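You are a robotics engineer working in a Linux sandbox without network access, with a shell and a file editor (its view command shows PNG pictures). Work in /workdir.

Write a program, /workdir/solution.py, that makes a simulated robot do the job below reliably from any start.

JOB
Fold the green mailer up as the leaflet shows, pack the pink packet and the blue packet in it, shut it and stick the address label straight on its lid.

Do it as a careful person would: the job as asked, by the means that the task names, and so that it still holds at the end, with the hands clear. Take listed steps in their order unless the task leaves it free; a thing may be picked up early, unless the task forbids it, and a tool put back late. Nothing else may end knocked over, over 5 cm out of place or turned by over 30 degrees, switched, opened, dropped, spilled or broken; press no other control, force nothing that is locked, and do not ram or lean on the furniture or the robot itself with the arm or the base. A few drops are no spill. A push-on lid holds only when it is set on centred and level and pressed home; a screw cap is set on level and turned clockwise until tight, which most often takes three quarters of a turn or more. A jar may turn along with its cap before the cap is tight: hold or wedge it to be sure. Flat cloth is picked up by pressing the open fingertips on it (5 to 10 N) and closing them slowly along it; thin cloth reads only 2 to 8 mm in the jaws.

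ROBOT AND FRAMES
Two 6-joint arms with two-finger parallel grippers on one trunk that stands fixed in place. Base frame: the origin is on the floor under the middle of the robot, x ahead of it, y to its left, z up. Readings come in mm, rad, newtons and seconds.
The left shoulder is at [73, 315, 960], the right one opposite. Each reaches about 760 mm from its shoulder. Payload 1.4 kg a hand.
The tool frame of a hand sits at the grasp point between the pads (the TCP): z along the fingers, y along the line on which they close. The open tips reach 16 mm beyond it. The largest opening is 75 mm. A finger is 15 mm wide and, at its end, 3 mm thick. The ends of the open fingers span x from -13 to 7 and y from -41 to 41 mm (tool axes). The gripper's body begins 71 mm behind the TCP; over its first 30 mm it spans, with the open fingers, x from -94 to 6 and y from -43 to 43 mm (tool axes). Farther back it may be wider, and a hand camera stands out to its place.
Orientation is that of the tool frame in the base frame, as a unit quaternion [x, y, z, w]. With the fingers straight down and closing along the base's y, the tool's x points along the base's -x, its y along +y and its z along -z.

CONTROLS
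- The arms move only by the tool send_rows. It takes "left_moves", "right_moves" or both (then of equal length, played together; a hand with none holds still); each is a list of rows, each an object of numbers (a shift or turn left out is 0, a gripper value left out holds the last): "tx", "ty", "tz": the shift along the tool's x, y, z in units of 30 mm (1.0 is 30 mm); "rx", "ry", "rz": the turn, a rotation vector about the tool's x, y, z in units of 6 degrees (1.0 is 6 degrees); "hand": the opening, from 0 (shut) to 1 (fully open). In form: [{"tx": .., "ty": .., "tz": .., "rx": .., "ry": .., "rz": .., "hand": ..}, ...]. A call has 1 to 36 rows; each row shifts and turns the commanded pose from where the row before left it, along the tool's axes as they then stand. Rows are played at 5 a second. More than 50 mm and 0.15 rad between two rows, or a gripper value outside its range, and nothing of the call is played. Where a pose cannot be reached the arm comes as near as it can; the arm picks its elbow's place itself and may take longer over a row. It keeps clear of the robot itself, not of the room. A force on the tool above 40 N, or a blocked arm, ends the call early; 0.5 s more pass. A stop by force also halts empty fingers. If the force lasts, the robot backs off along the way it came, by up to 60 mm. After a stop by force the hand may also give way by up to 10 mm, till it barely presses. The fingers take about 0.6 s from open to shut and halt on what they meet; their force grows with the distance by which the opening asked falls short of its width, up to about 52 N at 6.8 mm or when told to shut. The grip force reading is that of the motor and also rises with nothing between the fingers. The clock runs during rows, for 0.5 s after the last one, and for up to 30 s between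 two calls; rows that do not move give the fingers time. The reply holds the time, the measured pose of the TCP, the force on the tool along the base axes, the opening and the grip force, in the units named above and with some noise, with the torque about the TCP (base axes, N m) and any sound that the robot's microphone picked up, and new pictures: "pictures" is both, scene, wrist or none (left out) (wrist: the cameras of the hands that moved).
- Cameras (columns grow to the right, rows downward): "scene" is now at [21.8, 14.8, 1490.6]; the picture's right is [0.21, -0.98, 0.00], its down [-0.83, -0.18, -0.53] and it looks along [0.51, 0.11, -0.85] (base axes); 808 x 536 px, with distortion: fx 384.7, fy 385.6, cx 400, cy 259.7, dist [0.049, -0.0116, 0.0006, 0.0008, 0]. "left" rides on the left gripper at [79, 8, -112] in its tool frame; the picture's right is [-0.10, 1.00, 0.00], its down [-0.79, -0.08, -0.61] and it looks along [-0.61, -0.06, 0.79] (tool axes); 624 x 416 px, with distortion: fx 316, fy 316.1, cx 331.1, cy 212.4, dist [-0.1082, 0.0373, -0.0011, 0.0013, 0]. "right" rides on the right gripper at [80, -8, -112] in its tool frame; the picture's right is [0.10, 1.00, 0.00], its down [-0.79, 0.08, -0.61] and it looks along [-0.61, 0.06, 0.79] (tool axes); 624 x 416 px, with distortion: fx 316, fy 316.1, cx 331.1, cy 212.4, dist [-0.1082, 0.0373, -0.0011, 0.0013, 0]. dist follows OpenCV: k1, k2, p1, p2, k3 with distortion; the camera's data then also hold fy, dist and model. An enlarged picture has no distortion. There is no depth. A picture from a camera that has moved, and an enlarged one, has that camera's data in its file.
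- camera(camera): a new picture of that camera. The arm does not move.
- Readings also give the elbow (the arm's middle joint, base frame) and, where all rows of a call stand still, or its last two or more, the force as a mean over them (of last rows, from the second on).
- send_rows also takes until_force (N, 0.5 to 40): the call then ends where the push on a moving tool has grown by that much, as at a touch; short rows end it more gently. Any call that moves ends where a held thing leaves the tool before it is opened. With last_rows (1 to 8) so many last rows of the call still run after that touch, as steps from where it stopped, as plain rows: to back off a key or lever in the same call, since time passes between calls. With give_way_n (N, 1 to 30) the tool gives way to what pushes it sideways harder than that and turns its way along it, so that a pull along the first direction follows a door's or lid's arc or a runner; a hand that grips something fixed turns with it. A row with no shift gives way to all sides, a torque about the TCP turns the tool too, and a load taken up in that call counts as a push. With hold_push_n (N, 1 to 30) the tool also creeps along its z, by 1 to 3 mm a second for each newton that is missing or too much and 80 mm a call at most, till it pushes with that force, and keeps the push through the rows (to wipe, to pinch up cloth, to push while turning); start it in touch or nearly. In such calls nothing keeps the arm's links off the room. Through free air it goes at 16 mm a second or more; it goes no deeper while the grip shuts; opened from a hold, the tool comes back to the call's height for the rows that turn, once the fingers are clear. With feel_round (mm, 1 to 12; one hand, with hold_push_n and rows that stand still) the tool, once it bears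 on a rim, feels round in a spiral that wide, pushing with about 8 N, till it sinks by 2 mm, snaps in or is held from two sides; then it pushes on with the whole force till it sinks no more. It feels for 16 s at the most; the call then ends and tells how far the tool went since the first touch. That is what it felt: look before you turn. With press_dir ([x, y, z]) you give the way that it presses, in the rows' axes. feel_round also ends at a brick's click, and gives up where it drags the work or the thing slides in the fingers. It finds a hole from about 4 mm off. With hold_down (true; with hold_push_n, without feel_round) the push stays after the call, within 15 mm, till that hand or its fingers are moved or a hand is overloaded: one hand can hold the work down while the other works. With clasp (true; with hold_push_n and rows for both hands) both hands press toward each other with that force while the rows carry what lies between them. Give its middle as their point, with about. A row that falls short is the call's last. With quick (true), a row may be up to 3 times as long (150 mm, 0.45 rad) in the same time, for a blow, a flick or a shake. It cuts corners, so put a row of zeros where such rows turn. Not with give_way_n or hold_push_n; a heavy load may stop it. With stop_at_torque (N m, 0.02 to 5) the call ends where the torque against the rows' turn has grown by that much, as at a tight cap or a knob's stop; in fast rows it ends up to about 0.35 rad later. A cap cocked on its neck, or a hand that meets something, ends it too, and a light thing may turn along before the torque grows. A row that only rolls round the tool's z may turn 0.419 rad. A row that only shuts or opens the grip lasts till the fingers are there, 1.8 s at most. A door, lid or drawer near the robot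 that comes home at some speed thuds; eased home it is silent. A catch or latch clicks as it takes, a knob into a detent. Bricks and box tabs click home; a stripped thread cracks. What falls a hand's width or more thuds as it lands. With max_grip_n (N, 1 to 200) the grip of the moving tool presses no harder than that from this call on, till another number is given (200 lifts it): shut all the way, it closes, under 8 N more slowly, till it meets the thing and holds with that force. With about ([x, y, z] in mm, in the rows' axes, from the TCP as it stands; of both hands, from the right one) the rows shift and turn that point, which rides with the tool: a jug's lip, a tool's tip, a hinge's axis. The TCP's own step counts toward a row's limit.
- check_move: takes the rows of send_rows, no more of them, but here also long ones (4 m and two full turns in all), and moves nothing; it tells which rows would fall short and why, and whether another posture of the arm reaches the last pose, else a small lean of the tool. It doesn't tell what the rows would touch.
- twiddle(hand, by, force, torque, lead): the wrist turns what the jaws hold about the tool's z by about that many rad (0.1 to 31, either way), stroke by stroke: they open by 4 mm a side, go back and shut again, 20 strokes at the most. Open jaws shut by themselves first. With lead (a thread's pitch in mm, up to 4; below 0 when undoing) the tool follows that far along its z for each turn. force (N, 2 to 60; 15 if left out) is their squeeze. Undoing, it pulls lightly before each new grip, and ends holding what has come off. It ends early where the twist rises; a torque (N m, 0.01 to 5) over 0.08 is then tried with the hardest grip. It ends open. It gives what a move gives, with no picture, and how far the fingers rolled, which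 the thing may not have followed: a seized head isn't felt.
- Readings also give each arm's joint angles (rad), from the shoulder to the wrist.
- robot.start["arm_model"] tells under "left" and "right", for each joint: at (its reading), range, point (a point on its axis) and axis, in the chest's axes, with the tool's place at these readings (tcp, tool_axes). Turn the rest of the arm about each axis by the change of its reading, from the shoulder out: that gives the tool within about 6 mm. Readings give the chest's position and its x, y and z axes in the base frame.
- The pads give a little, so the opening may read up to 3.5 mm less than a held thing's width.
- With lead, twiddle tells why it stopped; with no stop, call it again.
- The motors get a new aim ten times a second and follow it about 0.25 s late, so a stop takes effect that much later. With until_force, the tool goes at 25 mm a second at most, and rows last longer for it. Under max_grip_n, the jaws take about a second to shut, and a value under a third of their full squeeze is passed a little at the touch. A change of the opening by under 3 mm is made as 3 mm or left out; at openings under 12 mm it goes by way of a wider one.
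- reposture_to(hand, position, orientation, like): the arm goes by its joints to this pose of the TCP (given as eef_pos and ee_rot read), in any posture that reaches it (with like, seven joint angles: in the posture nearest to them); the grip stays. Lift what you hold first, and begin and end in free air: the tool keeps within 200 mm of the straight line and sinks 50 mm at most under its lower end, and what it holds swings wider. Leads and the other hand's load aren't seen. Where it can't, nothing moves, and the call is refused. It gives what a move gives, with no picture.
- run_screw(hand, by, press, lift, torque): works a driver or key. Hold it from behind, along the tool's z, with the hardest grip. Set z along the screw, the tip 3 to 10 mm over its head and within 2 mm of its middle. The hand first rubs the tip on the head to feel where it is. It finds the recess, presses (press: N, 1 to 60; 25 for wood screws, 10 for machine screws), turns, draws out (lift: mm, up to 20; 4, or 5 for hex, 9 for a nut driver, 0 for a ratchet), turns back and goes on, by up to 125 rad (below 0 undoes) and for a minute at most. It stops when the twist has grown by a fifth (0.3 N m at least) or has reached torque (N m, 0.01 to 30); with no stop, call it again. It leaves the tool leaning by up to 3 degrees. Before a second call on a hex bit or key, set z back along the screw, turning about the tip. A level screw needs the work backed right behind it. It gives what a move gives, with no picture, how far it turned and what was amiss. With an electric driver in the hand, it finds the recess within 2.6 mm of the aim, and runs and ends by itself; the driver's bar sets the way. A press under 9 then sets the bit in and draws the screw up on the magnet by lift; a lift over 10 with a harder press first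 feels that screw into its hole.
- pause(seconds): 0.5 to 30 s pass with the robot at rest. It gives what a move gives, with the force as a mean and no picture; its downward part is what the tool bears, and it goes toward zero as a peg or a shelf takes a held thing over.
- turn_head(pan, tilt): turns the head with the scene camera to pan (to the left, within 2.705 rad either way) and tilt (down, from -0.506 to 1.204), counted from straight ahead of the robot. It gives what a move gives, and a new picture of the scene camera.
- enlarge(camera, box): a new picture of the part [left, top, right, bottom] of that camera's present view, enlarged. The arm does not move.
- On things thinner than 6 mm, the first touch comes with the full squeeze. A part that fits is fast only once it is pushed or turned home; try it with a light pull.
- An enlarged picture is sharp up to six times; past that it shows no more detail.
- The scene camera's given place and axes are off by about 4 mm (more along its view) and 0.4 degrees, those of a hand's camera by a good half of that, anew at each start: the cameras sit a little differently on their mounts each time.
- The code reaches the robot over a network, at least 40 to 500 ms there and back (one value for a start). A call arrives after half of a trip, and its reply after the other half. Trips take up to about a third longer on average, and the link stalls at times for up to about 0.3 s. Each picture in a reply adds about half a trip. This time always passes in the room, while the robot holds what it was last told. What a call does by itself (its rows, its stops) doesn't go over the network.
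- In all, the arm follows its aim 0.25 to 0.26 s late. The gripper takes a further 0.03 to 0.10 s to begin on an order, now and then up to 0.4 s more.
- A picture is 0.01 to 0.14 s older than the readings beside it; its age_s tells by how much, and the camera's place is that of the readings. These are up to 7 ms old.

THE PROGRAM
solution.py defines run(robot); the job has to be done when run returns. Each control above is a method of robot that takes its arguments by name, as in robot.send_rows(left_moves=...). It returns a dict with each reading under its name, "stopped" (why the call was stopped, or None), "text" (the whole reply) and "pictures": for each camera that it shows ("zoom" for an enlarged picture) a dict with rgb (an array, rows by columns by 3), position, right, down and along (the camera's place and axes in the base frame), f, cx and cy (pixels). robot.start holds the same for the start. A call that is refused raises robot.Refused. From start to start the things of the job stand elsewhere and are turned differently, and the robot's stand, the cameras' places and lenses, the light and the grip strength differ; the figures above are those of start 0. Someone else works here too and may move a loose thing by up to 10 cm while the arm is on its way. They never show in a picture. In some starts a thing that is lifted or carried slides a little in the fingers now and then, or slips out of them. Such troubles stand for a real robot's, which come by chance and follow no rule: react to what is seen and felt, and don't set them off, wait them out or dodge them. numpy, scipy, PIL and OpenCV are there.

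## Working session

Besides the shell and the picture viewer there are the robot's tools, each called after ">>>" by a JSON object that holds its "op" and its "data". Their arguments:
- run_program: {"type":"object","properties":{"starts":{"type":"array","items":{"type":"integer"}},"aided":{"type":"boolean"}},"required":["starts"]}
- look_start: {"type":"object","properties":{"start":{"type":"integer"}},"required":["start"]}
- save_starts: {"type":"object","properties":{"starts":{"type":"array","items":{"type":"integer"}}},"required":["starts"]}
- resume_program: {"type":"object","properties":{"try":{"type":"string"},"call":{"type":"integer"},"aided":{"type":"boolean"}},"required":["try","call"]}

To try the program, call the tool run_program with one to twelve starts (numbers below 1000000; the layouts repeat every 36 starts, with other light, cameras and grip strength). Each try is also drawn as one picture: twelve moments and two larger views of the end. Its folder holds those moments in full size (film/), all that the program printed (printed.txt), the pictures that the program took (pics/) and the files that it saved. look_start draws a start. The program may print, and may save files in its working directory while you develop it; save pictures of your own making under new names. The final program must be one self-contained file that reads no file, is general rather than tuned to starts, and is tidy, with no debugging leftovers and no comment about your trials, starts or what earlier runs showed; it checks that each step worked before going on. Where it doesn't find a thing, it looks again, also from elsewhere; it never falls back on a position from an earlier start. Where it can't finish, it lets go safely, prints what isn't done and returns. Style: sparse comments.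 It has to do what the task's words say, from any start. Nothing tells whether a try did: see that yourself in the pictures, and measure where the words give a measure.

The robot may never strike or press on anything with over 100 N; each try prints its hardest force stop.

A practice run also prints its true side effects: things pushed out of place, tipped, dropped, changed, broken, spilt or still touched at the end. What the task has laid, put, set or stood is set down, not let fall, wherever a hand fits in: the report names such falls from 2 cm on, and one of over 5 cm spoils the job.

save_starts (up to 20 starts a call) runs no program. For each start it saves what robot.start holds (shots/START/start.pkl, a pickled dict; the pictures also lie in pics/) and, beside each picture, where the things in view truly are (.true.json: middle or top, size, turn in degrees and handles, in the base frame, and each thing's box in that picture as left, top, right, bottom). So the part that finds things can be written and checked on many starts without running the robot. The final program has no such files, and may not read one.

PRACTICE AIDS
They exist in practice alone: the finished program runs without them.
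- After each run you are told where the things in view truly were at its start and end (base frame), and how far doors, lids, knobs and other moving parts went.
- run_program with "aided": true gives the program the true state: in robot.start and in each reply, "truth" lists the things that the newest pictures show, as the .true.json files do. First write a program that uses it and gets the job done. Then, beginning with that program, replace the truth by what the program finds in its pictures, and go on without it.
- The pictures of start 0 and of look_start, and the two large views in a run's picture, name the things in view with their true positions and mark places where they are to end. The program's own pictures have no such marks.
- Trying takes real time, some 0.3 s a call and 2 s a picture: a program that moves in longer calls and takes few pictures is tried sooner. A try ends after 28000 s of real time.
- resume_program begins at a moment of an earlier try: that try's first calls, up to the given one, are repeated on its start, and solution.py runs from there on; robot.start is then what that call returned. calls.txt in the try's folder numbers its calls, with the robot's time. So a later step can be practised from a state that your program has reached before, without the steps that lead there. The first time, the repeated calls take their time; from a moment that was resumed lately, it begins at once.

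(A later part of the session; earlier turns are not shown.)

>>> {"op": "run_program", "data": {"starts": [360,361,362,365,366,369,370,372,374,376,377,379], "aided": false}}

```text
start 360: the program ran to its end; ended at 1469 s after 741 calls; force stops 0; side effects: none; picture: runs/101_start360/film.png
truly, at the start (base frame, mm): green mailer middle [430.0, 100.0, 742.0], turned -122.0 degrees; pink packet middle [414.0, 411.0, 749.0], turned 113.0 degrees; green mailer inside top [434.0, 97.0, 743.0], turned -122.0 degrees; blue packet middle [561.0, 435.0, 749.0], turned -86.0 degrees; address label middle [653.0, -192.0, 815.0], turned -121.0 degrees; green mailer right inner wall middle [331.0, -62.0, 742.0], turned to -0.0 degrees (shut 90.0, open 0.0); green mailer right wall top middle [349.0, -32.0, 742.0], turned to -0.0 degrees (shut 90.0, open 0.0); green mailer right front ear middle [296.0, 51.0, 742.0], turned to -0.0 degrees (shut 90.0, open 0.0); green mailer left front ear middle [413.0, 241.0, 742.0], turned to -0.0 degrees (shut 90.0, open 0.0); green mailer right outer wall middle [368.0, -3.0, 742.0], turned to -0.0 degrees (shut 90.0, open 0.0); green mailer front wall middle [354.0, 147.0, 742.0], turned to -0.0 degrees (shut 90.0, open 0.0); green mailer left outer wall middle [493.0, 202.0, 742.0], turned to -0.0 degrees (shut 90.0, open 0.0); green mailer left wall top middle [512.0, 231.0, 742.0], turned to -0.0 degrees (shut 90.0, open 0.0); green mailer right back ear middle [448.0, -42.0, 742.0], turned to -0.0 degrees (shut 90.0, open 0.0); green mailer left inner wall middle [530.0, 261.0, 742.0], turned to -0.0 degrees (shut 90.0, open 0.0); green mailer back wall middle [508.0, 52.0, 742.0], turned to -0.1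 degrees (shut 90.0, open 0.0)
truly, at the end (base frame, mm): green mailer middle [410.0, -191.0, 741.0], turned -83.0 degrees; blue packet middle [409.0, -166.0, 752.0], turned -173.0 degrees; address label middle [413.0, -210.0, 804.0], turned -83.0 degrees; green mailer right wall top middle [421.0, -276.0, 805.0], turned to 83.2 degrees (shut 90.0, open 0.0); green mailer right front ear middle [388.0, -280.0, 772.0], turned to 89.5 degrees (shut 90.0, open 0.0); green mailer right outer wall middle [421.0, -279.0, 773.0], turned to 89.6 degrees (shut 90.0, open 0.0); green mailer right lid wing middle [421.0, -266.0, 779.0], turned to 94.0 degrees (shut 90.0, open 0.0); green mailer right inner wall middle [420.0, -272.0, 774.0], turned to 96.1 degrees (shut 90.0, open 0.0); green mailer lid middle [411.0, -191.0, 802.0], turned to 91.5 degrees (shut 90.0, open 0.0); green mailer front wall middle [351.0, -199.0, 773.0], turned to 89.4 degrees (shut 90.0, open 0.0); green mailer tuck flap middle [354.0, -199.0, 772.0], turned to 88.1 degrees (shut 90.0, open 0.0); green mailer back wall middle [468.0, -184.0, 773.0], turned to 90.8 degrees (shut 90.0, open 0.0); green mailer left wall top middle [399.0, -107.0, 805.0], turned to 90.1 degrees (shut 90.0, open 0.0); teal swab middle [582.0, -427.0, 755.0], turned 4.0 degrees; teal swab middle [583.0, -452.0, 755.0], turned 4.0 degrees; oil stained swab middle [585.0, -477.0, 755.0], turned 4.0 degrees
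truly, parts that move: green mailer right inner wall turns from 90 (shut) to 0 (open) degrees: -0 at the start, -0 to 111.6 on the way, 96.1 at the end; green mailer right wall top turns from 90 (shut) to 0 (open) degrees: -0 at the start, -0.2 to 83.5 on the way, 83.2 at the end; green mailer right front ear turns from 90 (shut) to 0 (open) degrees: -0 at the start, -71.4 to 140.9 on the way, 89.5 at the end; green mailer left front ear turns from 90 (shut) to 0 (open) degrees: -0 at the start, -71.4 to 142.2 on the way, 89.5 at the end; green mailer right outer wall turns from 90 (shut) to 0 (open) degrees: -0 at the start, -0 to 90.4 on the way, 89.6 at the end; green mailer front wall turns from 90 (shut) to 0 (open) degrees: -0 at the start, -0 to 158.9 on the way, 89.4 at the end; green mailer left outer wall turns from 90 (shut) to 0 (open) degrees: -0 at the start, -0 to 90.4 on the way, 89.6 at the end; green mailer left wall top turns from 90 (shut) to 0 (open) degrees: -0 at the start, -0.1 to 98.6 on the way, 90.1 at the end

start 361: the program ran to its end; ended at 1609 s after 772 calls; force stops 0; side effects: none; picture: runs/101_start361/film.png
truly, at the start (base frame, mm): green mailer middle [377.0, -92.0, 741.0], turned -89.0 degrees; pink packet middle [364.0, 213.0, 749.0], turned -16.0 degrees; green mailer inside top [381.0, -92.0, 743.0], turned -89.0 degrees; blue packet middle [454.0, 333.0, 749.0], turned 12.0 degrees; address label middle [414.0, -404.0, 815.0], turned -73.0 degrees; green mailer left inner wall middle [372.0, 97.0, 741.0], turned to 0.0 degrees (shut 90.0, open 0.0); green mailer left wall top middle [373.0, 63.0, 741.0], turned to 0.0 degrees (shut 90.0, open 0.0); green mailer left front ear middle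 [285.0, 17.0, 741.0], turned to -0.0 degrees (shut 90.0, open 0.0); green mailer left outer wall middle [374.0, 28.0, 741.0], turned to -0.0 degrees (shut 90.0, open 0.0); label feeder middle [449.0, -393.0, 777.0], turned -73.0 degrees; teal swab middle [428.0, -567.0, 755.0], turned -6.0 degrees; green mailer left back ear middle [463.0, 21.0, 741.0], turned to 0.0 degrees (shut 90.0, open 0.0); teal swab middle [425.0, -592.0, 755.0], turned -6.0 degrees; oil stained swab middle [422.0, -617.0, 755.0], turned -6.0 degrees; green mailer front wall middle [286.0, -94.0, 741.0], turned to 0.0 degrees (shut 90.0, open 0.0); teal swab middle [419.0, -642.0, 755.0], turned -6.0 degrees
truly, at the end (base frame, mm): green mailer middle [373.0, -200.0, 741.0], turned -77.0 degrees; blue packet middle [363.0, -173.0, 752.0], turned 12.0 degrees; address label middle [377.0, -215.0, 804.0], turned -77.0 degrees; green mailer right wall top middle [392.0, -283.0, 805.0], turned to 90.4 degrees (shut 90.0, open 0.0); green mailer right front ear middle [359.0, -290.0, 772.0], turned to 89.5 degrees (shut 90.0, open 0.0); label feeder middle [449.0, -393.0, 777.0], turned -73.0 degrees; green mailer right outer wall middle [392.0, -286.0, 773.0], turned to 89.6 degrees (shut 90.0, open 0.0); green mailer right lid wing middle [390.0, -273.0, 779.0], turned to 94.3 degrees (shut 90.0, open 0.0); green mailer right inner wall middle [391.0, -279.0, 773.0], turned to 88.9 degrees (shut 90.0, open 0.0); green mailer lid middle [373.0, -200.0, 802.0], turned to 91.5 degrees (shut 90.0, open 0.0); green mailer front wall middle [315.0, -213.0, 773.0], turned to 89.4 degrees (shut 90.0, open 0.0); green mailer tuck flap middle [318.0, -212.0, 772.0], turned to 88.1 degrees (shut 90.0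, open 0.0); teal swab middle [428.0, -567.0, 755.0], turned -6.0 degrees; teal swab middle [425.0, -592.0, 755.0], turned -6.0 degrees; oil stained swab middle [422.0, -617.0, 755.0], turned -6.0 degrees; green mailer back wall middle [430.0, -187.0, 773.0], turned to 90.8 degrees (shut 90.0, open 0.0)
truly, parts that move: green mailer left inner wall turns from 90 (shut) to 0 (open) degrees: 0 at the start, 0 to 110.7 on the way, 92.1 at the end; green mailer left wall top turns from 90 (shut) to 0 (open) degrees: 0 at the start, 0 to 98.1 on the way, 87.2 at the end; green mailer left front ear turns from 90 (shut) to 0 (open) degrees: -0 at the start, -57.7 to 141.9 on the way, 89.5 at the end; green mailer left outer wall turns from 90 (shut) to 0 (open) degrees: -0 at the start, -0 to 90.4 on the way, 89.6 at the end; green mailer left back ear turns from 90 (shut) to 0 (open) degrees: 0 at the start, -77 to 140.8 on the way, 89.5 at the end; green mailer front wall turns from 90 (shut) to 0 (open) degrees: 0 at the start, 0 to 154.6 on the way, 89.4 at the end; green mailer right inner wall turns from 90 (shut) to 0 (open) degrees: 0 at the start, 0 to 108.1 on the way, 88.9 at the end; green mailer right wall top turns from 90 (shut) to 0 (open) degrees: 0 at the start, -0.1 to 97.9 on the way, 90.4 at the end

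start 362: the program ran to its end; ended at 1283 s after 644 calls; force stops 1, the hardest at 40 N; side effects: none; picture: runs/101_start362/film.png
truly, at the start (base frame, mm): green mailer middle [411.0, -113.0, 741.0], turned -120.0 degrees; pink packet middle [587.0, 105.0, 749.0], turned 84.0 degrees; green mailer inside top [415.0, -115.0, 743.0], turned -120.0 degrees; blue packet middle [511.0, 258.0, 749.0], turned 47.0 degrees; address label middle [604.0, -450.0, 815.0], turned -104.0 degrees; green mailer right outer wall middle [351.0, -217.0, 741.0], turned to -0.0 degrees (shut 90.0, open 0.0); green mailer right wall top middle [333.0, -247.0, 741.0], turned to 0.0 degrees (shut 90.0, open 0.0); green mailer right front ear middle [278.0, -164.0, 741.0], turned to -0.0 degrees (shut 90.0, open 0.0); green mailer right inner wall middle [316.0, -276.0, 741.0], turned to 0.0 degrees (shut 90.0, open 0.0); green mailer left front ear middle [391.0, 28.0, 741.0], turned to -0.0 degrees (shut 90.0, open 0.0); green mailer right back ear middle [432.0, -254.0, 741.0], turned to 0.0 degrees (shut 90.0, open 0.0); green mailer front wall middle [334.0, -67.0, 741.0], turned to 0.0 degrees (shut 90.0, open 0.0); green mailer back wall middle [490.0, -159.0, 741.0], turned to -0.0 degrees (shut 90.0, open 0.0); green mailer left outer wall middle [472.0, -9.0, 741.0], turned to -0.0 degrees (shut 90.0, open 0.0); green mailer left wall top middle [490.0, 21.0, 741.0], turned to 0.0 degrees (shut 90.0, open 0.0); green mailer left inner wall middle [507.0, 50.0, 741.0], turned to 0.0 degrees (shut 90.0, open 0.0)
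truly, at the end (base frame, mm): green mailer middle [433.0, -13.0, 741.0], turned -84.0 degrees; pink packet middle [622.0, 326.0, 749.0], turned 176.0 degrees; green mailer inside top [436.0, -12.0, 743.0], turned -84.0 degrees; blue packet middle [511.0, 258.0, 749.0], turned 47.0 degrees; address label middle [604.0, -450.0, 815.0], turned -104.0 degrees; green mailer left inner wall middle [421.0, 94.0, 818.0], turned to 71.5 degrees (shut 90.0, open 0.0); green mailer left wall top middle [419.0, 115.0, 794.0], turned to 14.7 degrees (shut 90.0, open 0.0); green mailer left lid wing middle [508.0, 96.0, 855.0], turned to 0.0 degrees (shut 90.0, open 0.0); green mailer left outer wall middle [421.0, 95.0, 766.0], turned to 51.5 degrees (shut 90.0, open 0.0); green mailer left front ear middle [391.0, 69.0, 771.0], turned to 87.4 degrees (shut 90.0, open 0.0); green mailer left back ear middle [456.0, 75.0, 771.0], turned to 90.5 degrees (shut 90.0, open 0.0); green mailer right wall top middle [441.0, -98.0, 805.0], turned to 89.4 degrees (shut 90.0, open 0.0); green mailer tuck flap middle [561.0, 1.0, 928.0], turned to -0.0 degrees (shut 90.0, open 0.0); teal swab middle [496.0, -660.0, 755.0], turned -4.0 degrees; green mailer lid middle [519.0, -4.0, 854.0], turned to -30.5 degrees (shut 90.0, open 0.0); green mailer right lid wing middle [529.0, -104.0, 855.0], turned to 1.2 degrees (shut 90.0, open 0.0)
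truly, parts that move: green mailer right outer wall turns from 90 (shut) to 0 (open) degrees: -0 at the start, -0.4 to 90.4 on the way, 89.6 at the end; green mailer right wall top turns from 90 (shut) to 0 (open) degrees: 0 at the start, 0 to 96.4 on the way, 89.4 at the end; green mailer right front ear turns from 90 (shut) to 0 (open) degrees: -0 at the start, -71.4 to 142.4 on the way, 89.5 at the end; green mailer right inner wall turns from 90 (shut) to 0 (open) degrees: 0 at the start, 0 to 110.1 on the way, 89.9 at the end; green mailer left front ear turns from 90 (shut) to 0 (open) degrees: -0 at the start, -71.4 to 144.7 on the way, 87.4 at the end; green mailer right back ear turns from 90 (shut) to 0 (open) degrees: 0 at the start, -51.2 to 138.4 on the way, 89.5 at the end; green mailer front wall turns from 90 (shut) to 0 (open) degrees: 0 at the start, 0 to 158.9 on the way, 90.6 at the end; green mailer back wall turns from 90 (shut) to 0 (open) degrees: -0 at the start, -0 to 161 on the way, 90.8 at the end
Could not lay the blank out: the pink packet is not in the fingers.
Could not lay the blank out: there is no room to carry the pink packet.
Could not lock the left side: a hand was stopped.
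Could not lock the left side: the card does not follow the hand.
Could not lock the left side: the card does not follow the hand.
Could not lock the left side: a side wall does not close.
Could not lock the left side: a side wall does not close.
Stopped, as five tries to lock the left side have failed. Not done: lock the left side, pack the pink packet, pack the blue packet, crease the right wing, crease the left wing, crease the tuck flap, fold the right wing in, fold the left wing in, tuck the lid in, press the lid shut, take the label, stick the label on, rub the label down.

start 365: the program ran to its end; ended at 1783 s after 805 calls; force stops 0; side effects: none; picture: runs/101_start365/film.png
truly, at the start (base frame, mm): green mailer middle [364.0, -8.0, 742.0], turned -2.0 degrees; pink packet middle [286.0, 386.0, 749.0], turned 111.0 degrees; green mailer inside top [364.0, -4.0, 743.0], turned -2.0 degrees; blue packet middle [451.0, 397.0, 749.0], turned -107.0 degrees; address label middle [395.0, -253.0, 815.0], turned -109.0 degrees; green mailer left outer wall middle [244.0, -5.0, 742.0], turned to -0.0 degrees (shut 90.0, open 0.0); green mailer left wall top middle [209.0, -4.0, 742.0], turned to -0.0 degrees (shut 90.0, open 0.0); green mailer tuck flap middle [372.0, 256.0, 742.0], turned to 0.0 degrees (shut 90.0, open 0.0); green mailer left front ear middle [250.0, -94.0, 742.0], turned to -0.0 degrees (shut 90.0, open 0.0); green mailer left lid wing middle [269.0, 175.0, 742.0], turned to -0.0 degrees (shut 90.0, open 0.0); green mailer left inner wall middle [175.0, -3.0, 741.0], turned to -0.0 degrees (shut 90.0, open 0.0); green mailer left back ear middle [255.0, 84.0, 742.0], turned to -0.0 degrees (shut 90.0, open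 0.0); green mailer lid middle [369.0, 171.0, 742.0], turned to 0.0 degrees (shut 90.0, open 0.0); green mailer front wall middle [361.0, -99.0, 742.0], turned to -0.0 degrees (shut 90.0, open 0.0); green mailer back wall middle [366.0, 82.0, 742.0], turned to -0.1 degrees (shut 90.0, open 0.0); green mailer right lid wing middle [469.0, 169.0, 742.0], turned to -0.0 degrees (shut 90.0, open 0.0)
truly, at the end (base frame, mm): green mailer middle [381.0, -61.0, 741.0], turned -82.0 degrees; blue packet middle [384.0, -33.0, 752.0], turned -174.0 degrees; address label middle [388.0, -85.0, 804.0], turned -82.0 degrees; teal swab middle [451.0, -461.0, 755.0], turned 2.0 degrees; label feeder middle [430.0, -265.0, 777.0], turned -110.0 degrees; teal swab middle [452.0, -486.0, 755.0], turned 2.0 degrees; oil stained swab middle [453.0, -511.0, 755.0], turned 2.0 degrees; teal swab middle [454.0, -536.0, 755.0], turned 2.0 degrees; swab rest middle [454.0, -536.0, 747.0], turned -88.0 degrees; teal swab middle [456.0, -561.0, 755.0], turned 2.0 degrees; teal swab middle [457.0, -586.0, 755.0], turned 2.0 degrees; green mailer right wall top middle [394.0, -145.0, 805.0], turned to 87.5 degrees (shut 90.0, open 0.0); teal swab middle [458.0, -611.0, 755.0], turned 2.0 degrees; green mailer right front ear middle [361.0, -150.0, 772.0], turned to 89.5 degrees (shut 90.0, open 0.0); mailer leaflet middle [623.0, 402.0, 873.0], turned -91.0 degrees; green mailer right outer wall middle [394.0, -149.0, 773.0], turned to 89.6 degrees (shut 90.0, open 0.0)
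truly, parts that move: green mailer left outer wall turns from 90 (shut) to 0 (open) degrees: -0 at the start, -0 to 90.4 on the way, 89.6 at the end; green mailer left wall top turns from 90 (shut) to 0 (open) degrees: -0 at the start, -0.1 to 98.7 on the way, 90.6 at the end; green mailer tuck flap turns from 90 (shut) to 0 (open) degrees: 0 at the start, 0 to 115.6 on the way, 88.3 at the end; green mailer left front ear turns from 90 (shut) to 0 (open) degrees: -0 at the start, -71.2 to 144.8 on the way, 89.5 at the end; green mailer left lid wing turns from 90 (shut) to 0 (open) degrees: -0 at the start, -2 to 137.9 on the way, 97.9 at the end; green mailer left inner wall turns from 90 (shut) to 0 (open) degrees: -0 at the start, -0 to 105.6 on the way, 88.7 at the end; green mailer left back ear turns from 90 (shut) to 0 (open) degrees: -0 at the start, -76.3 to 141.4 on the way, 89.5 at the end; green mailer lid turns from 90 (shut) to 0 (open) degrees: 0 at the start, -50.2 to 91.3 on the way, 91.3 at the end

start 366: the program ran to its end; ended at 1693 s after 770 calls; force stops 0; side effects: none; picture: runs/101_start366/film.png
truly, at the start (base frame, mm): green mailer middle [439.0, 66.0, 742.0], turned -87.0 degrees; pink packet middle [293.0, 384.0, 749.0], turned 34.0 degrees; green mailer inside top [443.0, 66.0, 743.0], turned -87.0 degrees; blue packet middle [441.0, 268.0, 752.0], turned -117.0 degrees; address label middle [540.0, -277.0, 815.0], turned -57.0 degrees; green mailer left inner wall middle [431.0, 255.0, 742.0], turned to -0.1 degrees (shut 90.0, open 0.0); green mailer left wall top middle [432.0, 221.0, 742.0], turned to -0.1 degrees (shut 90.0, open 0.0); green mailer right front ear middle [356.0, -49.0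, 742.0], turned to -0.0 degrees (shut 90.0, open 0.0); green mailer left front ear middle [345.0, 173.0, 742.0], turned to -0.0 degrees (shut 90.0, open 0.0); green mailer left outer wall middle [434.0, 186.0, 742.0], turned to 0.1 degrees (shut 90.0, open 0.0); green mailer front wall middle [349.0, 62.0, 742.0], turned to -0.0 degrees (shut 90.0, open 0.0); green mailer right outer wall middle [445.0, -54.0, 742.0], turned to 0.0 degrees (shut 90.0, open 0.0); green mailer left back ear middle [523.0, 181.0, 741.0], turned to -0.0 degrees (shut 90.0, open 0.0); green mailer right wall top middle [447.0, -89.0, 742.0], turned to -0.0 degrees (shut 90.0, open 0.0); green mailer right inner wall middle [448.0, -123.0, 742.0], turned to 0.0 degrees (shut 90.0, open 0.0); green mailer back wall middle [530.0, 70.0, 741.0], turned to 0.0 degrees (shut 90.0, open 0.0)
truly, at the end (base frame, mm): green mailer middle [378.0, -157.0, 741.0], turned -85.0 degrees; blue packet middle [377.0, -132.0, 752.0], turned -179.0 degrees; address label middle [378.0, -170.0, 804.0], turned -84.0 degrees; green mailer right wall top middle [386.0, -241.0, 805.0], turned to 90.3 degrees (shut 90.0, open 0.0); teal swab middle [426.0, -437.0, 755.0], turned 2.0 degrees; teal swab middle [427.0, -462.0, 755.0], turned 2.0 degrees; oil stained swab middle [427.0, -487.0, 755.0], turned 2.0 degrees; green mailer right front ear middle [353.0, -244.0, 772.0], turned to 89.5 degrees (shut 90.0, open 0.0); teal swab middle [428.0, -512.0, 755.0], turned 2.0 degrees; green mailer right outer wall middle [386.0, -245.0, 773.0], turned to 89.6 degrees (shut 90.0, open 0.0); green mailer right lid wing middle [386.0, -231.0, 779.0], turned to 94.8 degrees (shut 90.0, open 0.0); green mailer right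 inner wall middle [386.0, -238.0, 773.0], turned to 89.1 degrees (shut 90.0, open 0.0); teal swab middle [429.0, -537.0, 755.0], turned 2.0 degrees; swab rest middle [428.0, -512.0, 747.0], turned -88.0 degrees; teal swab middle [430.0, -562.0, 755.0], turned 2.0 degrees; teal swab middle [431.0, -587.0, 755.0], turned 2.0 degrees
truly, parts that move: green mailer left inner wall turns from 90 (shut) to 0 (open) degrees: -0.1 at the start, -0.1 to 103 on the way, 89.4 at the end; green mailer left wall top turns from 90 (shut) to 0 (open) degrees: -0.1 at the start, -0.1 to 98 on the way, 89.9 at the end; green mailer right front ear turns from 90 (shut) to 0 (open) degrees: -0 at the start, -70 to 139.6 on the way, 89.5 at the end; green mailer left front ear turns from 90 (shut) to 0 (open) degrees: -0 at the start, -70 to 143.8 on the way, 89.5 at the end; green mailer left outer wall turns from 90 (shut) to 0 (open) degrees: 0.1 at the start, -0 to 90.4 on the way, 89.6 at the end; green mailer front wall turns from 90 (shut) to 0 (open) degrees: -0 at the start, -0 to 158.5 on the way, 89.3 at the end; green mailer right outer wall turns from 90 (shut) to 0 (open) degrees: 0 at the start, 0 to 90.4 on the way, 89.6 at the end; green mailer left back ear turns from 90 (shut) to 0 (open) degrees: -0 at the start, -76.4 to 148.4 on the way, 89.5 at the end

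start 369: the program ran to its end; ended at 1671 s after 816 calls; force stops 0; side effects: none; picture: runs/101_start369/film.png
truly, at the start (base frame, mm): green mailer middle [321.0, -78.0, 741.0], turned -73.0 degrees; pink packet middle [318.0, 300.0, 749.0], turned -88.0 degrees; green mailer inside top [325.0, -77.0, 743.0], turned -73.0 degrees; blue packet middle [428.0, 393.0, 749.0], turned -37.0 degrees; address label middle [453.0, -270.0, 815.0], turned -115.0 degrees; green mailer front wall middle [235.0, -104.0, 741.0], turned to 0.0 degrees (shut 90.0, open 0.0); green mailer right outer wall middle [356.0, -193.0, 741.0], turned to -0.0 degrees (shut 90.0, open 0.0); green mailer right front ear middle [268.0, -210.0, 741.0], turned to -0.0 degrees (shut 90.0, open 0.0); green mailer back wall middle [408.0, -51.0, 741.0], turned to -0.0 degrees (shut 90.0, open 0.0); green mailer right wall top middle [366.0, -226.0, 741.0], turned to 0.0 degrees (shut 90.0, open 0.0); green mailer right back ear middle [439.0, -158.0, 741.0], turned to 0.0 degrees (shut 90.0, open 0.0); green mailer left outer wall middle [286.0, 37.0, 741.0], turned to -0.0 degrees (shut 90.0, open 0.0); green mailer right inner wall middle [376.0, -259.0, 741.0], turned to 0.0 degrees (shut 90.0, open 0.0); green mailer left front ear middle [203.0, 2.0, 741.0], turned to -0.0 degrees (shut 90.0, open 0.0); green mailer left inner wall middle [266.0, 103.0, 741.0], turned to 0.0 degrees (shut 90.0, open 0.0); green mailer left wall top middle [276.0, 70.0, 741.0], turned to 0.0 degrees (shut 90.0, open 0.0)
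truly, at the end (base frame, mm): green mailer middle [375.0, -58.0, 741.0], turned -83.0 degrees; blue packet middle [378.0, -28.0, 752.0], turned 6.0 degrees; address label middle [381.0, -74.0, 804.0], turned -84.0 degrees; teal swab middle [339.0, -533.0, 755.0], turned -6.0 degrees; teal swab middle [337.0, -558.0, 755.0], turned -6.0 degrees; oil stained swab middle [334.0, -583.0, 755.0], turned -6.0 degrees; teal swab middle [331.0, -608.0, 755.0], turned -6.0 degrees; swab rest middle [331.0, -608.0, 747.0], turned -96.0 degrees; teal swab middle [328.0, -632.0, 755.0], turned -6.0 degrees; label feeder middle [487.0, -286.0, 777.0], turned -115.0 degrees; teal swab middle [326.0, -657.0, 755.0], turned -6.0 degrees; green mailer right wall top middle [386.0, -142.0, 805.0], turned to 88.5 degrees (shut 90.0, open 0.0); teal swab middle [323.0, -682.0, 755.0], turned -6.0 degrees; green mailer right front ear middle [353.0, -146.0, 772.0], turned to 89.5 degrees (shut 90.0, open 0.0); green mailer right outer wall middle [387.0, -146.0, 773.0], turned to 89.6 degrees (shut 90.0, open 0.0); green mailer right inner wall middle [386.0, -138.0, 774.0], turned to 90.8 degrees (shut 90.0, open 0.0)
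truly, parts that move: green mailer front wall turns from 90 (shut) to 0 (open) degrees: 0 at the start, 0 to 158.7 on the way, 89.4 at the end; green mailer right outer wall turns from 90 (shut) to 0 (open) degrees: -0 at the start, -0 to 90.4 on the way, 89.6 at the end; green mailer right front ear turns from 90 (shut) to 0 (open) degrees: -0 at the start, -70.9 to 139.4 on the way, 89.5 at the end; green mailer back wall turns from 90 (shut) to 0 (open) degrees: -0 at the start, -0 to 161.7 on the way, 91 at the end; green mailer right wall top turns from 90 (shut) to 0 (open) degrees: 0 at the start, 0 to 98.2 on the way, 88.5 at the end; green mailer right back ear turns from 90 (shut) to 0 (open) degrees: 0 at the start, -43.3 to 136.8 on the way, 89.5 at the end; green mailer left outer wall turns from 90 (shut) to 0 (open) degrees: -0 at the start, -0 to 90.4 on the way, 89.6 at the end; green mailer right inner wall turns from 90 (shut) to 0 (open) degrees: 0 at the start, 0 to 109.5 on the way, 90.8 at the end
Could not fold the left back ear: the card does not follow the hand.
Could not fold the right front ear: the card does not follow the hand.

start 370: the program ran to its end; ended at 1606 s after 803 calls; force stops 0; side effects: none; picture: runs/101_start370/film.png
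truly, at the start (base frame, mm): green mailer middle [396.0, -167.0, 742.0], turned 30.0 degrees; pink packet middle [372.0, 278.0, 749.0], turned -53.0 degrees; green mailer inside top [394.0, -164.0, 743.0], turned 30.0 degrees; blue packet middle [493.0, 213.0, 749.0], turned -2.0 degrees; address label middle [415.0, -411.0, 815.0], turned -71.0 degrees; green mailer tuck flap middle [265.0, 62.0, 741.0], turned to 0.0 degrees (shut 90.0, open 0.0); green mailer left outer wall middle [292.0, -227.0, 742.0], turned to -0.0 degrees (shut 90.0, open 0.0); green mailer left back ear middle [256.0, -145.0, 742.0], turned to -0.0 degrees (shut 90.0, open 0.0); green mailer left wall top middle [262.0, -244.0, 742.0], turned to -0.0 degrees (shut 90.0, open 0.0); green mailer left inner wall middle [232.0, -261.0, 742.0], turned to -0.0 degrees (shut 90.0, open 0.0); green mailer lid middle [307.0, -12.0, 742.0], turned to -0.0 degrees (shut 90.0, open 0.0); green mailer right lid wing middle [394.0, 39.0, 742.0], turned to -0.0 degrees (shut 90.0, open 0.0); green mailer back wall middle [351.0, -89.0, 742.0], turned to -0.0 degrees (shut 90.0, open 0.0); green mailer left front ear middle [344.0, -300.0, 742.0], turned to -0.0 degrees (shut 90.0, open 0.0); green mailer left lid wing middle [220.0, -61.0, 742.0], turned to -0.0 degrees (shut 90.0, open 0.0); green mailer front wall middle [441.0, -246.0, 742.0], turned to -0.0 degrees (shut 90.0, open 0.0)
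truly, at the end (base frame, mm): green mailer middle [361.0, -112.0, 741.0], turned -87.0 degrees; blue packet middle [362.0, -83.0, 752.0], turned 2.0 degrees; address label middle [362.0, -127.0, 804.0], turned -87.0 degrees; label feeder middle [450.0, -400.0, 777.0], turned -71.0 degrees; green mailer right wall top middle [366.0, -197.0, 805.0], turned to 90.1 degrees (shut 90.0, open 0.0); teal swab middle [424.0, -524.0, 755.0], turned -3.0 degrees; teal swab middle [423.0, -549.0, 755.0], turned -3.0 degrees; green mailer right front ear middle [333.0, -199.0, 772.0], turned to 89.5 degrees (shut 90.0, open 0.0); oil stained swab middle [421.0, -573.0, 755.0], turned -3.0 degrees; green mailer right outer wall middle [366.0, -200.0, 773.0], turned to 89.6 degrees (shut 90.0, open 0.0); green mailer right lid wing middle [366.0, -188.0, 779.0], turned to 93.3 degrees (shut 90.0, open 0.0); green mailer right inner wall middle [366.0, -193.0, 773.0], turned to 89.2 degrees (shut 90.0, open 0.0); teal swab middle [420.0, -598.0, 755.0], turned -3.0 degrees; swab rest middle [420.0, -598.0, 747.0], turned -93.0 degrees; teal swab middle [418.0, -623.0, 755.0], turned -3.0 degrees; teal swab middle [417.0, -648.0, 755.0], turned -3.0 degrees
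truly, parts that move: green mailer tuck flap turns from 90 (shut) to 0 (open) degrees: 0 at the start, 0 to 130.2 on the way, 88.4 at the end; green mailer left outer wall turns from 90 (shut) to 0 (open) degrees: -0 at the start, -0 to 90.4 on the way, 89.6 at the end; green mailer left back ear turns from 90 (shut) to 0 (open) degrees: -0 at the start, -76.7 to 137.3 on the way, 89.5 at the end; green mailer left wall top turns from 90 (shut) to 0 (open) degrees: -0 at the start, -0.1 to 98 on the way, 91 at the end; green mailer left inner wall turns from 90 (shut) to 0 (open) degrees: -0 at the start, -0 to 110 on the way, 88.4 at the end; green mailer lid turns from 90 (shut) to 0 (open) degrees: -0 at the start, -51 to 91.2 on the way, 91.2 at the end; green mailer right lid wing turns from 90 (shut) to 0 (open) degrees: -0 at the start, -0 to 172 on the way, 93.3 at the end; green mailer back wall turns from 90 (shut) to 0 (open) degrees: -0 at the start, -0 to 161.9 on the way, 91.1 at the end

start 372: the program ran to its end; ended at 1406 s after 709 calls; force stops 0; side effects: none; picture: runs/101_start372/film.png
truly, at the start (base frame, mm): green mailer middle [393.0, -107.0, 741.0], turned -57.0 degrees; pink packet middle [340.0, 386.0, 749.0], turned 166.0 degrees; green mailer inside top [396.0, -104.0, 743.0], turned -57.0 degrees; blue packet middle [467.0, 262.0, 749.0], turned -14.0 degrees; address label middle [540.0, -362.0, 815.0], turned -64.0 degrees; teal swab middle [438.0, -551.0, 755.0], turned -1.0 degrees; teal swab middle [437.0, -576.0, 755.0], turned -1.0 degrees; oil stained swab middle [436.0, -601.0, 755.0], turned -1.0 degrees; teal swab middle [436.0, -626.0, 755.0], turned -1.0 degrees; swab rest middle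 [436.0, -626.0, 747.0], turned -91.0 degrees; teal swab middle [435.0, -651.0, 755.0], turned -1.0 degrees; green mailer left inner wall middle [289.0, 52.0, 741.0], turned to 0.0 degrees (shut 90.0, open 0.0); teal swab middle [435.0, -676.0, 755.0], turned -1.0 degrees; green mailer left wall top middle [308.0, 23.0, 741.0], turned to 0.0 degrees (shut 90.0, open 0.0); teal swab middle [434.0, -701.0, 755.0], turned -1.0 degrees; green mailer left back ear middle [406.0, 35.0, 741.0], turned to 0.0 degrees (shut 90.0, open 0.0)
truly, at the end (base frame, mm): green mailer middle [367.0, -188.0, 741.0], turned -86.0 degrees; blue packet middle [366.0, -162.0, 752.0], turned 3.0 degrees; address label middle [367.0, -209.0, 804.0], turned -86.0 degrees; green mailer right wall top middle [373.0, -273.0, 805.0], turned to 90.2 degrees (shut 90.0, open 0.0); green mailer right front ear middle [340.0, -275.0, 772.0], turned to 89.5 degrees (shut 90.0, open 0.0); green mailer right outer wall middle [373.0, -276.0, 773.0], turned to 89.6 degrees (shut 90.0, open 0.0); green mailer right lid wing middle [373.0, -263.0, 779.0], turned to 93.8 degrees (shut 90.0, open 0.0); green mailer right inner wall middle [372.0, -269.0, 773.0], turned to 89.2 degrees (shut 90.0, open 0.0); green mailer lid middle [367.0, -188.0, 802.0], turned to 91.3 degrees (shut 90.0, open 0.0); teal swab middle [438.0, -551.0, 755.0], turned -1.0 degrees; green mailer front wall middle [308.0, -192.0, 773.0], turned to 89.3 degrees (shut 90.0, open 0.0); green mailer tuck flap middle [311.0, -192.0, 772.0], turned to 88.3 degrees (shut 90.0, open 0.0); teal swab middle [437.0, -576.0, 755.0], turned -1.0 degrees; oil stained swab middle [436.0, -601.0, 755.0], turned -1.0 degrees; teal swab middle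 [436.0, -626.0, 755.0], turned -1.0 degrees; green mailer back wall middle [425.0, -184.0, 773.0], turned to 91.0 degrees (shut 90.0, open 0.0)
truly, parts that move: green mailer left inner wall turns from 90 (shut) to 0 (open) degrees: 0 at the start, 0 to 103.4 on the way, 89 at the end; green mailer left wall top turns from 90 (shut) to 0 (open) degrees: 0 at the start, -0.2 to 98.3 on the way, 90.3 at the end; green mailer left back ear turns from 90 (shut) to 0 (open) degrees: 0 at the start, -76.8 to 142.3 on the way, 89.5 at the end; green mailer right front ear turns from 90 (shut) to 0 (open) degrees: -0 at the start, -69.7 to 140.2 on the way, 89.5 at the end; travel case clasp turns from 0 (shut) to 80 (open) degrees: 70 at the start, 70 to 70 on the way, 70 at the end; green mailer right inner wall turns from 90 (shut) to 0 (open) degrees: 0 at the start, 0 to 116.9 on the way, 89.2 at the end; green mailer right wall top turns from 90 (shut) to 0 (open) degrees: 0 at the start, 0 to 96.9 on the way, 90.2 at the end; green mailer left lid wing turns from 90 (shut) to 0 (open) degrees: 0 at the start, -0.9 to 138.1 on the way, 98.2 at the end

start 374: the program ran to its end; ended at 1737 s after 833 calls; force stops 1, the hardest at 40 N; side effects: none; picture: runs/101_start374/film.png
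truly, at the start (base frame, mm): green mailer middle [402.0, -167.0, 741.0], turned -131.0 degrees; pink packet middle [444.0, 182.0, 749.0], turned -141.0 degrees; green mailer inside top [405.0, -170.0, 743.0], turned -131.0 degrees; blue packet middle [542.0, 79.0, 749.0], turned -20.0 degrees; address label middle [424.0, -445.0, 815.0], turned -135.0 degrees; green mailer right outer wall middle [323.0, -258.0, 741.0], turned to -0.0 degrees (shut 90.0, open 0.0); green mailer right wall top middle [300.0, -284.0, 741.0], turned to 0.0 degrees (shut 90.0, open 0.0); green mailer right back ear middle [396.0, -310.0, 741.0], turned to 0.0 degrees (shut 90.0, open 0.0); green mailer right inner wall middle [278.0, -310.0, 741.0], turned to 0.0 degrees (shut 90.0, open 0.0); green mailer right front ear middle [261.0, -192.0, 741.0], turned to -0.0 degrees (shut 90.0, open 0.0); green mailer back wall middle [470.0, -227.0, 741.0], turned to -0.0 degrees (shut 90.0, open 0.0); green mailer right lid wing middle [472.0, -361.0, 741.0], turned to 0.0 degrees (shut 90.0, open 0.0); green mailer left front ear middle [407.0, -25.0, 741.0], turned to -0.0 degrees (shut 90.0, open 0.0); green mailer front wall middle [334.0, -108.0, 741.0], turned to 0.0 degrees (shut 90.0, open 0.0); label feeder middle [450.0, -471.0, 777.0], turned -135.0 degrees; green mailer lid middle [537.0, -285.0, 741.0], turned to -0.0 degrees (shut 90.0, open 0.0)
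truly, at the end (base frame, mm): green mailer middle [366.0, -199.0, 741.0], turned -77.0 degrees; blue packet middle [359.0, -171.0, 752.0], turned 11.0 degrees; address label middle [371.0, -216.0, 804.0], turned -77.0 degrees; green mailer right wall top middle [386.0, -282.0, 804.0], turned to 90.5 degrees (shut 90.0, open 0.0); green mailer right front ear middle [353.0, -289.0, 772.0], turned to 89.5 degrees (shut 90.0, open 0.0); green mailer right outer wall middle [386.0, -285.0, 773.0], turned to 89.6 degrees (shut 90.0, open 0.0); green mailer right lid wing middle [384.0, -272.0, 779.0], turned to 94.5 degrees (shut 90.0, open 0.0); label feeder middle [450.0, -471.0, 777.0], turned -135.0 degrees; green mailer right inner wall middle [385.0, -278.0, 773.0], turned to 88.8 degrees (shut 90.0, open 0.0); green mailer lid middle [367.0, -199.0, 802.0], turned to 91.5 degrees (shut 90.0, open 0.0); green mailer front wall middle [308.0, -212.0, 773.0], turned to 89.4 degrees (shut 90.0, open 0.0); green mailer tuck flap middle [311.0, -212.0, 772.0], turned to 88.1 degrees (shut 90.0, open 0.0); teal swab middle [420.0, -631.0, 755.0], turned -6.0 degrees; green mailer back wall middle [423.0, -186.0, 773.0], turned to 90.9 degrees (shut 90.0, open 0.0); green mailer left wall top middle [347.0, -116.0, 805.0], turned to 90.0 degrees (shut 90.0, open 0.0); teal swab middle [417.0, -655.0, 755.0], turned -6.0 degrees
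truly, parts that move: green mailer right outer wall turns from 90 (shut) to 0 (open) degrees: -0 at the start, -0.2 to 90.4 on the way, 89.6 at the end; green mailer right wall top turns from 90 (shut) to 0 (open) degrees: 0 at the start, 0 to 99.4 on the way, 90.5 at the end; green mailer right back ear turns from 90 (shut) to 0 (open) degrees: 0 at the start, -51 to 143.9 on the way, 89.5 at the end; green mailer right inner wall turns from 90 (shut) to 0 (open) degrees: 0 at the start, 0 to 108 on the way, 88.8 at the end; green mailer right front ear turns from 90 (shut) to 0 (open) degrees: -0 at the start, -70.9 to 145.1 on the way, 89.5 at the end; green mailer back wall turns from 90 (shut) to 0 (open) degrees: -0 at the start, -0 to 161.9 on the way, 90.9 at the end; green mailer right lid wing turns from 90 (shut) to 0 (open) degrees: 0 at the start, 0 to 172 on the way, 94.5 at the end; green mailer left front ear turns from 90 (shut) to 0 (open) degrees: -0 at the start, -70.9 to 142.5 on the way, 89.5 at the end
Could not pack the blue packet: the blue packet was moved.

start 376: the program ran to its end; ended at 1566 s after 718 calls; force stops 0; side effects: none; picture: runs/101_start376/film.png
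truly, at the start (base frame, mm): green mailer middle [422.0, 19.0, 741.0], turned -101.0 degrees; pink packet middle [418.0, 415.0, 749.0], turned -9.0 degrees; green mailer inside top [426.0, 18.0, 743.0], turned -101.0 degrees; blue packet middle [523.0, 308.0, 749.0], turned -142.0 degrees; address label middle [390.0, -309.0, 815.0], turned -78.0 degrees; green mailer left front ear middle [355.0, 145.0, 741.0], turned to -0.0 degrees (shut 90.0, open 0.0); green mailer right front ear middle [314.0, -74.0, 741.0], turned to -0.0 degrees (shut 90.0, open 0.0); green mailer left inner wall middle [457.0, 205.0, 741.0], turned to 0.0 degrees (shut 90.0, open 0.0); green mailer left wall top middle [451.0, 171.0, 741.0], turned to 0.0 degrees (shut 90.0, open 0.0); green mailer front wall middle [334.0, 36.0, 741.0], turned to 0.0 degrees (shut 90.0, open 0.0); green mailer left outer wall middle [444.0, 137.0, 741.0], turned to -0.0 degrees (shut 90.0, open 0.0); green mailer right outer wall middle [400.0, -99.0, 741.0], turned to -0.0 degrees (shut 90.0, open 0.0); green mailer right wall top middle [394.0, -133.0, 741.0], turned to 0.0 degrees (shut 90.0, open 0.0); green mailer right inner wall middle [388.0, -167.0, 741.0], turned to 0.0 degrees (shut 90.0, open 0.0); green mailer left back ear middle [530.0, 112.0, 741.0], turned to 0.0 degrees (shut 90.0, open 0.0); green mailer right back ear middle [489.0, -106.0, 741.0], turned to 0.0 degrees (shut 90.0, open 0.0)
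truly, at the end (base frame, mm): green mailer middle [397.0, -41.0, 741.0], turned -78.0 degrees; blue packet middle [390.0, -15.0, 752.0], turned -169.0 degrees; address label middle [399.0, -54.0, 804.0], turned -78.0 degrees; label feeder middle [427.0, -301.0, 777.0], turned -78.0 degrees; teal swab middle [503.0, -431.0, 755.0], turned 1.0 degrees; teal swab middle [504.0, -456.0, 755.0], turned 1.0 degrees; oil stained swab middle [505.0, -481.0, 755.0], turned 1.0 degrees; teal swab middle [505.0, -506.0, 755.0], turned 1.0 degrees; teal swab middle [506.0, -531.0, 755.0], turned 1.0 degrees; swab rest middle [505.0, -506.0, 747.0], turned -89.0 degrees; teal swab middle [506.0, -556.0, 755.0], turned 1.0 degrees; teal swab middle [507.0, -581.0, 755.0], turned 1.0 degrees; green mailer right wall top middle [415.0, -125.0, 805.0], turned to 90.4 degrees (shut 90.0, open 0.0); green mailer right front ear middle [382.0, -131.0, 772.0], turned to 89.5 degrees (shut 90.0, open 0.0); green mailer right outer wall middle [415.0, -128.0, 773.0], turned to 89.6 degrees (shut 90.0, open 0.0); green mailer right inner wall middle [414.0, -121.0, 773.0], turned to 89.0 degrees (shut 90.0, open 0.0)
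truly, parts that move: green mailer left front ear turns from 90 (shut) to 0 (open) degrees: -0 at the start, -70.8 to 140.7 on the way, 89.5 at the end; green mailer right front ear turns from 90 (shut) to 0 (open) degrees: -0 at the start, -70.8 to 144 on the way, 89.5 at the end; green mailer left inner wall turns from 90 (shut) to 0 (open) degrees: 0 at the start, 0 to 107.1 on the way, 89.4 at the end; green mailer left wall top turns from 90 (shut) to 0 (open) degrees: 0 at the start, 0 to 98.5 on the way, 89.9 at the end; green mailer front wall turns from 90 (shut) to 0 (open) degrees: 0 at the start, 0 to 158.7 on the way, 89.4 at the end; green mailer left outer wall turns from 90 (shut) to 0 (open) degrees: -0 at the start, -0 to 90.4 on the way, 89.6 at the end; green mailer right outer wall turns from 90 (shut) to 0 (open) degrees: -0 at the start, -0 to 90.4 on the way, 89.6 at the end; green mailer right wall top turns from 90 (shut) to 0 (open) degrees: 0 at the start, -0.1 to 99.7 on the way, 90.4 at the end

start 377: the program ran to its end; ended at 1557 s after 788 calls; force stops 0; side effects: none; picture: runs/101_start377/film.png
truly, at the start (base frame, mm): green mailer middle [441.0, 16.0, 742.0], turned 132.0 degrees; pink packet middle [265.0, 335.0, 749.0], turned -41.0 degrees; green mailer inside top [438.0, 14.0, 743.0], turned 132.0 degrees; blue packet middle [391.0, 377.0, 749.0], turned 142.0 degrees; address label middle [431.0, -332.0, 815.0], turned -67.0 degrees; green mailer lid middle [308.0, -104.0, 742.0], turned to -0.0 degrees (shut 90.0, open 0.0); green mailer right inner wall middle [314.0, 156.0, 742.0], turned to -0.0 degrees (shut 90.0, open 0.0); green mailer back wall middle [374.0, -45.0, 742.0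], turned to -0.0 degrees (shut 90.0, open 0.0); green mailer tuck flap middle [245.0, -162.0, 741.0], turned to 0.0 degrees (shut 90.0, open 0.0); green mailer left lid wing middle [375.0, -179.0, 742.0], turned to -0.0 degrees (shut 90.0, open 0.0); green mailer right wall top middle [337.0, 131.0, 742.0], turned to -0.0 degrees (shut 90.0, open 0.0); green mailer right lid wing middle [240.0, -30.0, 742.0], turned to -0.0 degrees (shut 90.0, open 0.0); green mailer right outer wall middle [360.0, 105.0, 742.0], turned to -0.0 degrees (shut 90.0, open 0.0); green mailer right front ear middle [432.0, 158.0, 742.0], turned to -0.0 degrees (shut 90.0, open 0.0); green mailer left back ear middle [449.0, -126.0, 742.0], turned to -0.0 degrees (shut 90.0, open 0.0); green mailer right back ear middle [300.0, 39.0, 742.0], turned to -0.0 degrees (shut 90.0, open 0.0)
truly, at the end (base frame, mm): green mailer middle [384.0, -38.0, 741.0], turned -78.0 degrees; green mailer inside top [388.0, -37.0, 743.0], turned -78.0 degrees; blue packet middle [386.0, -11.0, 752.0], turned -171.0 degrees; address label middle [389.0, -55.0, 804.0], turned -78.0 degrees; teal swab middle [447.0, -454.0, 755.0], turned 6.0 degrees; teal swab middle [450.0, -478.0, 755.0], turned 6.0 degrees; label feeder middle [465.0, -318.0, 777.0], turned -67.0 degrees; oil stained swab middle [452.0, -503.0, 755.0], turned 6.0 degrees; teal swab middle [455.0, -528.0, 755.0], turned 6.0 degrees; swab rest middle [455.0, -528.0, 747.0], turned -84.0 degrees; teal swab middle [457.0, -553.0, 755.0], turned 6.0 degrees; mailer leaflet middle [591.0, 404.0, 873.0], turned -85.0 degrees; teal swab middle [460.0, -578.0, 755.0], turned 6.0 degrees; teal swab middle [462.0, -603.0, 755.0], turned 6.0 degrees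; green mailer right wall top middle [401.0, -121.0, 804.0], turned to 90.7 degrees (shut 90.0, open 0.0); green mailer right front ear middle [369.0, -128.0, 772.0], turned to 89.5 degrees (shut 90.0, open 0.0)
truly, parts that move: green mailer lid turns from 90 (shut) to 0 (open) degrees: -0 at the start, -49.9 to 91.3 on the way, 91.3 at the end; green mailer right inner wall turns from 90 (shut) to 0 (open) degrees: -0 at the start, -0 to 108.8 on the way, 88.7 at the end; green mailer back wall turns from 90 (shut) to 0 (open) degrees: -0 at the start, -0 to 161.7 on the way, 91 at the end; green mailer tuck flap turns from 90 (shut) to 0 (open) degrees: 0 at the start, 0 to 115.5 on the way, 88.3 at the end; green mailer left lid wing turns from 90 (shut) to 0 (open) degrees: -0 at the start, -0.1 to 137.3 on the way, 98.7 at the end; green mailer right wall top turns from 90 (shut) to 0 (open) degrees: -0 at the start, -0.1 to 98.4 on the way, 90.7 at the end; green mailer right lid wing turns from 90 (shut) to 0 (open) degrees: -0 at the start, -0 to 172 on the way, 93.8 at the end; green mailer right outer wall turns from 90 (shut) to 0 (open) degrees: -0 at the start, -0 to 90.4 on the way, 89.6 at the end
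Could not pack the pink packet: there is no room to carry the pink packet.

start 379: the program ran to its end; ended at 1507 s after 774 calls; force stops 1, the hardest at 40 N; side effects: none; picture: runs/101_start379/film.png
truly, at the start (base frame, mm): green mailer middle [478.0, -121.0, 742.0], turned 3.0 degrees; pink packet middle [407.0, 319.0, 749.0], turned -148.0 degrees; green mailer inside top [478.0, -117.0, 743.0], turned 3.0 degrees; blue packet middle [544.0, 274.0, 749.0], turned -17.0 degrees; address label middle [436.0, -360.0, 815.0], turned -90.0 degrees; green mailer left front ear middle [372.0, -217.0, 742.0], turned to -0.0 degrees (shut 90.0, open 0.0); green mailer left wall top middle [324.0, -130.0, 742.0], turned to -0.0 degrees (shut 90.0, open 0.0); green mailer left outer wall middle [358.0, -128.0, 742.0], turned to -0.0 degrees (shut 90.0, open 0.0); green mailer left inner wall middle [289.0, -132.0, 742.0], turned to -0.0 degrees (shut 90.0, open 0.0); green mailer front wall middle [483.0, -211.0, 742.0], turned to -0.0 degrees (shut 90.0, open 0.0); green mailer left back ear middle [362.0, -39.0, 742.0], turned to -0.0 degrees (shut 90.0, open 0.0); label feeder middle [473.0, -360.0, 777.0], turned -90.0 degrees; green mailer left lid wing middle [368.0, 53.0, 742.0], turned to -0.0 degrees (shut 90.0, open 0.0); green mailer back wall middle [473.0, -31.0, 742.0], turned to -0.0 degrees (shut 90.0, open 0.0); green mailer right front ear middle [594.0, -204.0, 742.0], turned to -0.0 degrees (shut 90.0, open 0.0); green mailer lid middle [468.0, 58.0, 742.0], turned to -0.0 degrees (shut 90.0, open 0.0)
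truly, at the end (base frame, mm): green mailer middle [391.0, -73.0, 741.0], turned -80.0 degrees; blue packet middle [386.0, -46.0, 752.0], turned 9.0 degrees; address label middle [396.0, -90.0, 804.0], turned -80.0 degrees; label feeder middle [473.0, -360.0, 777.0], turned -90.0 degrees; teal swab middle [392.0, -565.0, 755.0], turned -5.0 degrees; teal swab middle [390.0, -590.0, 755.0], turned -5.0 degrees; oil stained swab middle [388.0, -614.0, 755.0], turned -5.0 degrees; green mailer right wall top middle [406.0, -157.0, 805.0], turned to 89.2 degrees (shut 90.0, open 0.0); teal swab middle [385.0, -639.0, 755.0], turned -5.0 degrees; green mailer right front ear middle [373.0, -162.0, 772.0], turned to 89.5 degrees (shut 90.0, open 0.0); swab rest middle [385.0, -639.0, 747.0], turned -95.0 degrees; teal swab middle [383.0, -664.0, 755.0], turned -5.0 degrees; green mailer right outer wall middle [406.0, -160.0, 773.0], turned to 89.6 degrees (shut 90.0, open 0.0); green mailer right inner wall middle [405.0, -153.0, 774.0], turned to 90.2 degrees (shut 90.0, open 0.0); green mailer right lid wing middle [405.0, -147.0, 779.0], turned to 93.7 degrees (shut 90.0, open 0.0); teal swab middle [381.0, -689.0, 755.0], turned -5.0 degrees
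truly, parts that move: green mailer left front ear turns from 90 (shut) to 0 (open) degrees: -0 at the start, -69.6 to 143.7 on the way, 89.5 at the end; green mailer left wall top turns from 90 (shut) to 0 (open) degrees: -0 at the start, -0.4 to 98.3 on the way, 90.6 at the end; green mailer left outer wall turns from 90 (shut) to 0 (open) degrees: -0 at the start, -0 to 90.4 on the way, 89.6 at the end; green mailer left inner wall turns from 90 (shut) to 0 (open) degrees: -0 at the start, -0 to 102.3 on the way, 88.7 at the end; green mailer front wall turns from 90 (shut) to 0 (open) degrees: -0 at the start, -0 to 158.3 on the way, 89.4 at the end; green mailer left back ear turns from 90 (shut) to 0 (open) degrees: -0 at the start, -76.5 to 137.3 on the way, 89.5 at the end; green mailer left lid wing turns from 90 (shut) to 0 (open) degrees: -0 at the start, -1.9 to 140 on the way, 100.6 at the end; green mailer back wall turns from 90 (shut) to 0 (open) degrees: -0 at the start, -0 to 161.8 on the way, 90.9 at the end
```

```bash
cd /workdir; head -c 600 runs/101_start360/calls.txt; echo; for d in runs/101_start*; do echo $d $(grep -c click $d/calls.txt) $(ls $d/pics | wc -l); done; grep -n -i "stop" runs/101_start36[02]/calls.txt runs/101_start37[49]/calls.txt | cut -c1-220; df -h /workdir | tail -1
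```

```text
1 1.3 s turn_head
2 4.7 s send_rows
3 5.6 s reposture_to
4 10.3 s send_rows
5 11.1 s reposture_to
6 11.3 s enlarge
7 11.6 s enlarge
8 11.9 s enlarge
9 12.2 s enlarge
10 12.5 s enlarge
11 12.8 s enlarge
12 13.0 s enlarge
13 13.3 s enlarge
14 13.5 s enlarge
15 13.9 s enlarge
16 18.2 s send_rows
17 19.0 s send_rows
18 23.4 s send_rows
19 24.3 s send_rows
20 27.8 s send_rows
21 28.6 s send_rows
22 34.4 s send_rows
23 35.3 s send_rows
24 39.1 s send_rows
25 39.9 s send_rows
26 43.3 s send_rows
27 44.2 s send_rows
28 52.4 s send_rows
29 53.2 s send_rows
30 57.4 s send_rows
31 58.3 s send_rows
32 61.
runs/101_start360 0 228
runs/101_start361 0 240
runs/101_start362 0 182
runs/101_start365 0 260
runs/101_start366 0 250
runs/101_start369 0 252
runs/101_start370 0 268
runs/101_start372 0 228
runs/101_start374 0 278
runs/101_start376 0 228
runs/101_start377 0 264
runs/101_start379 0 248
/dev/vda        252G   13G   69G  16% /
```

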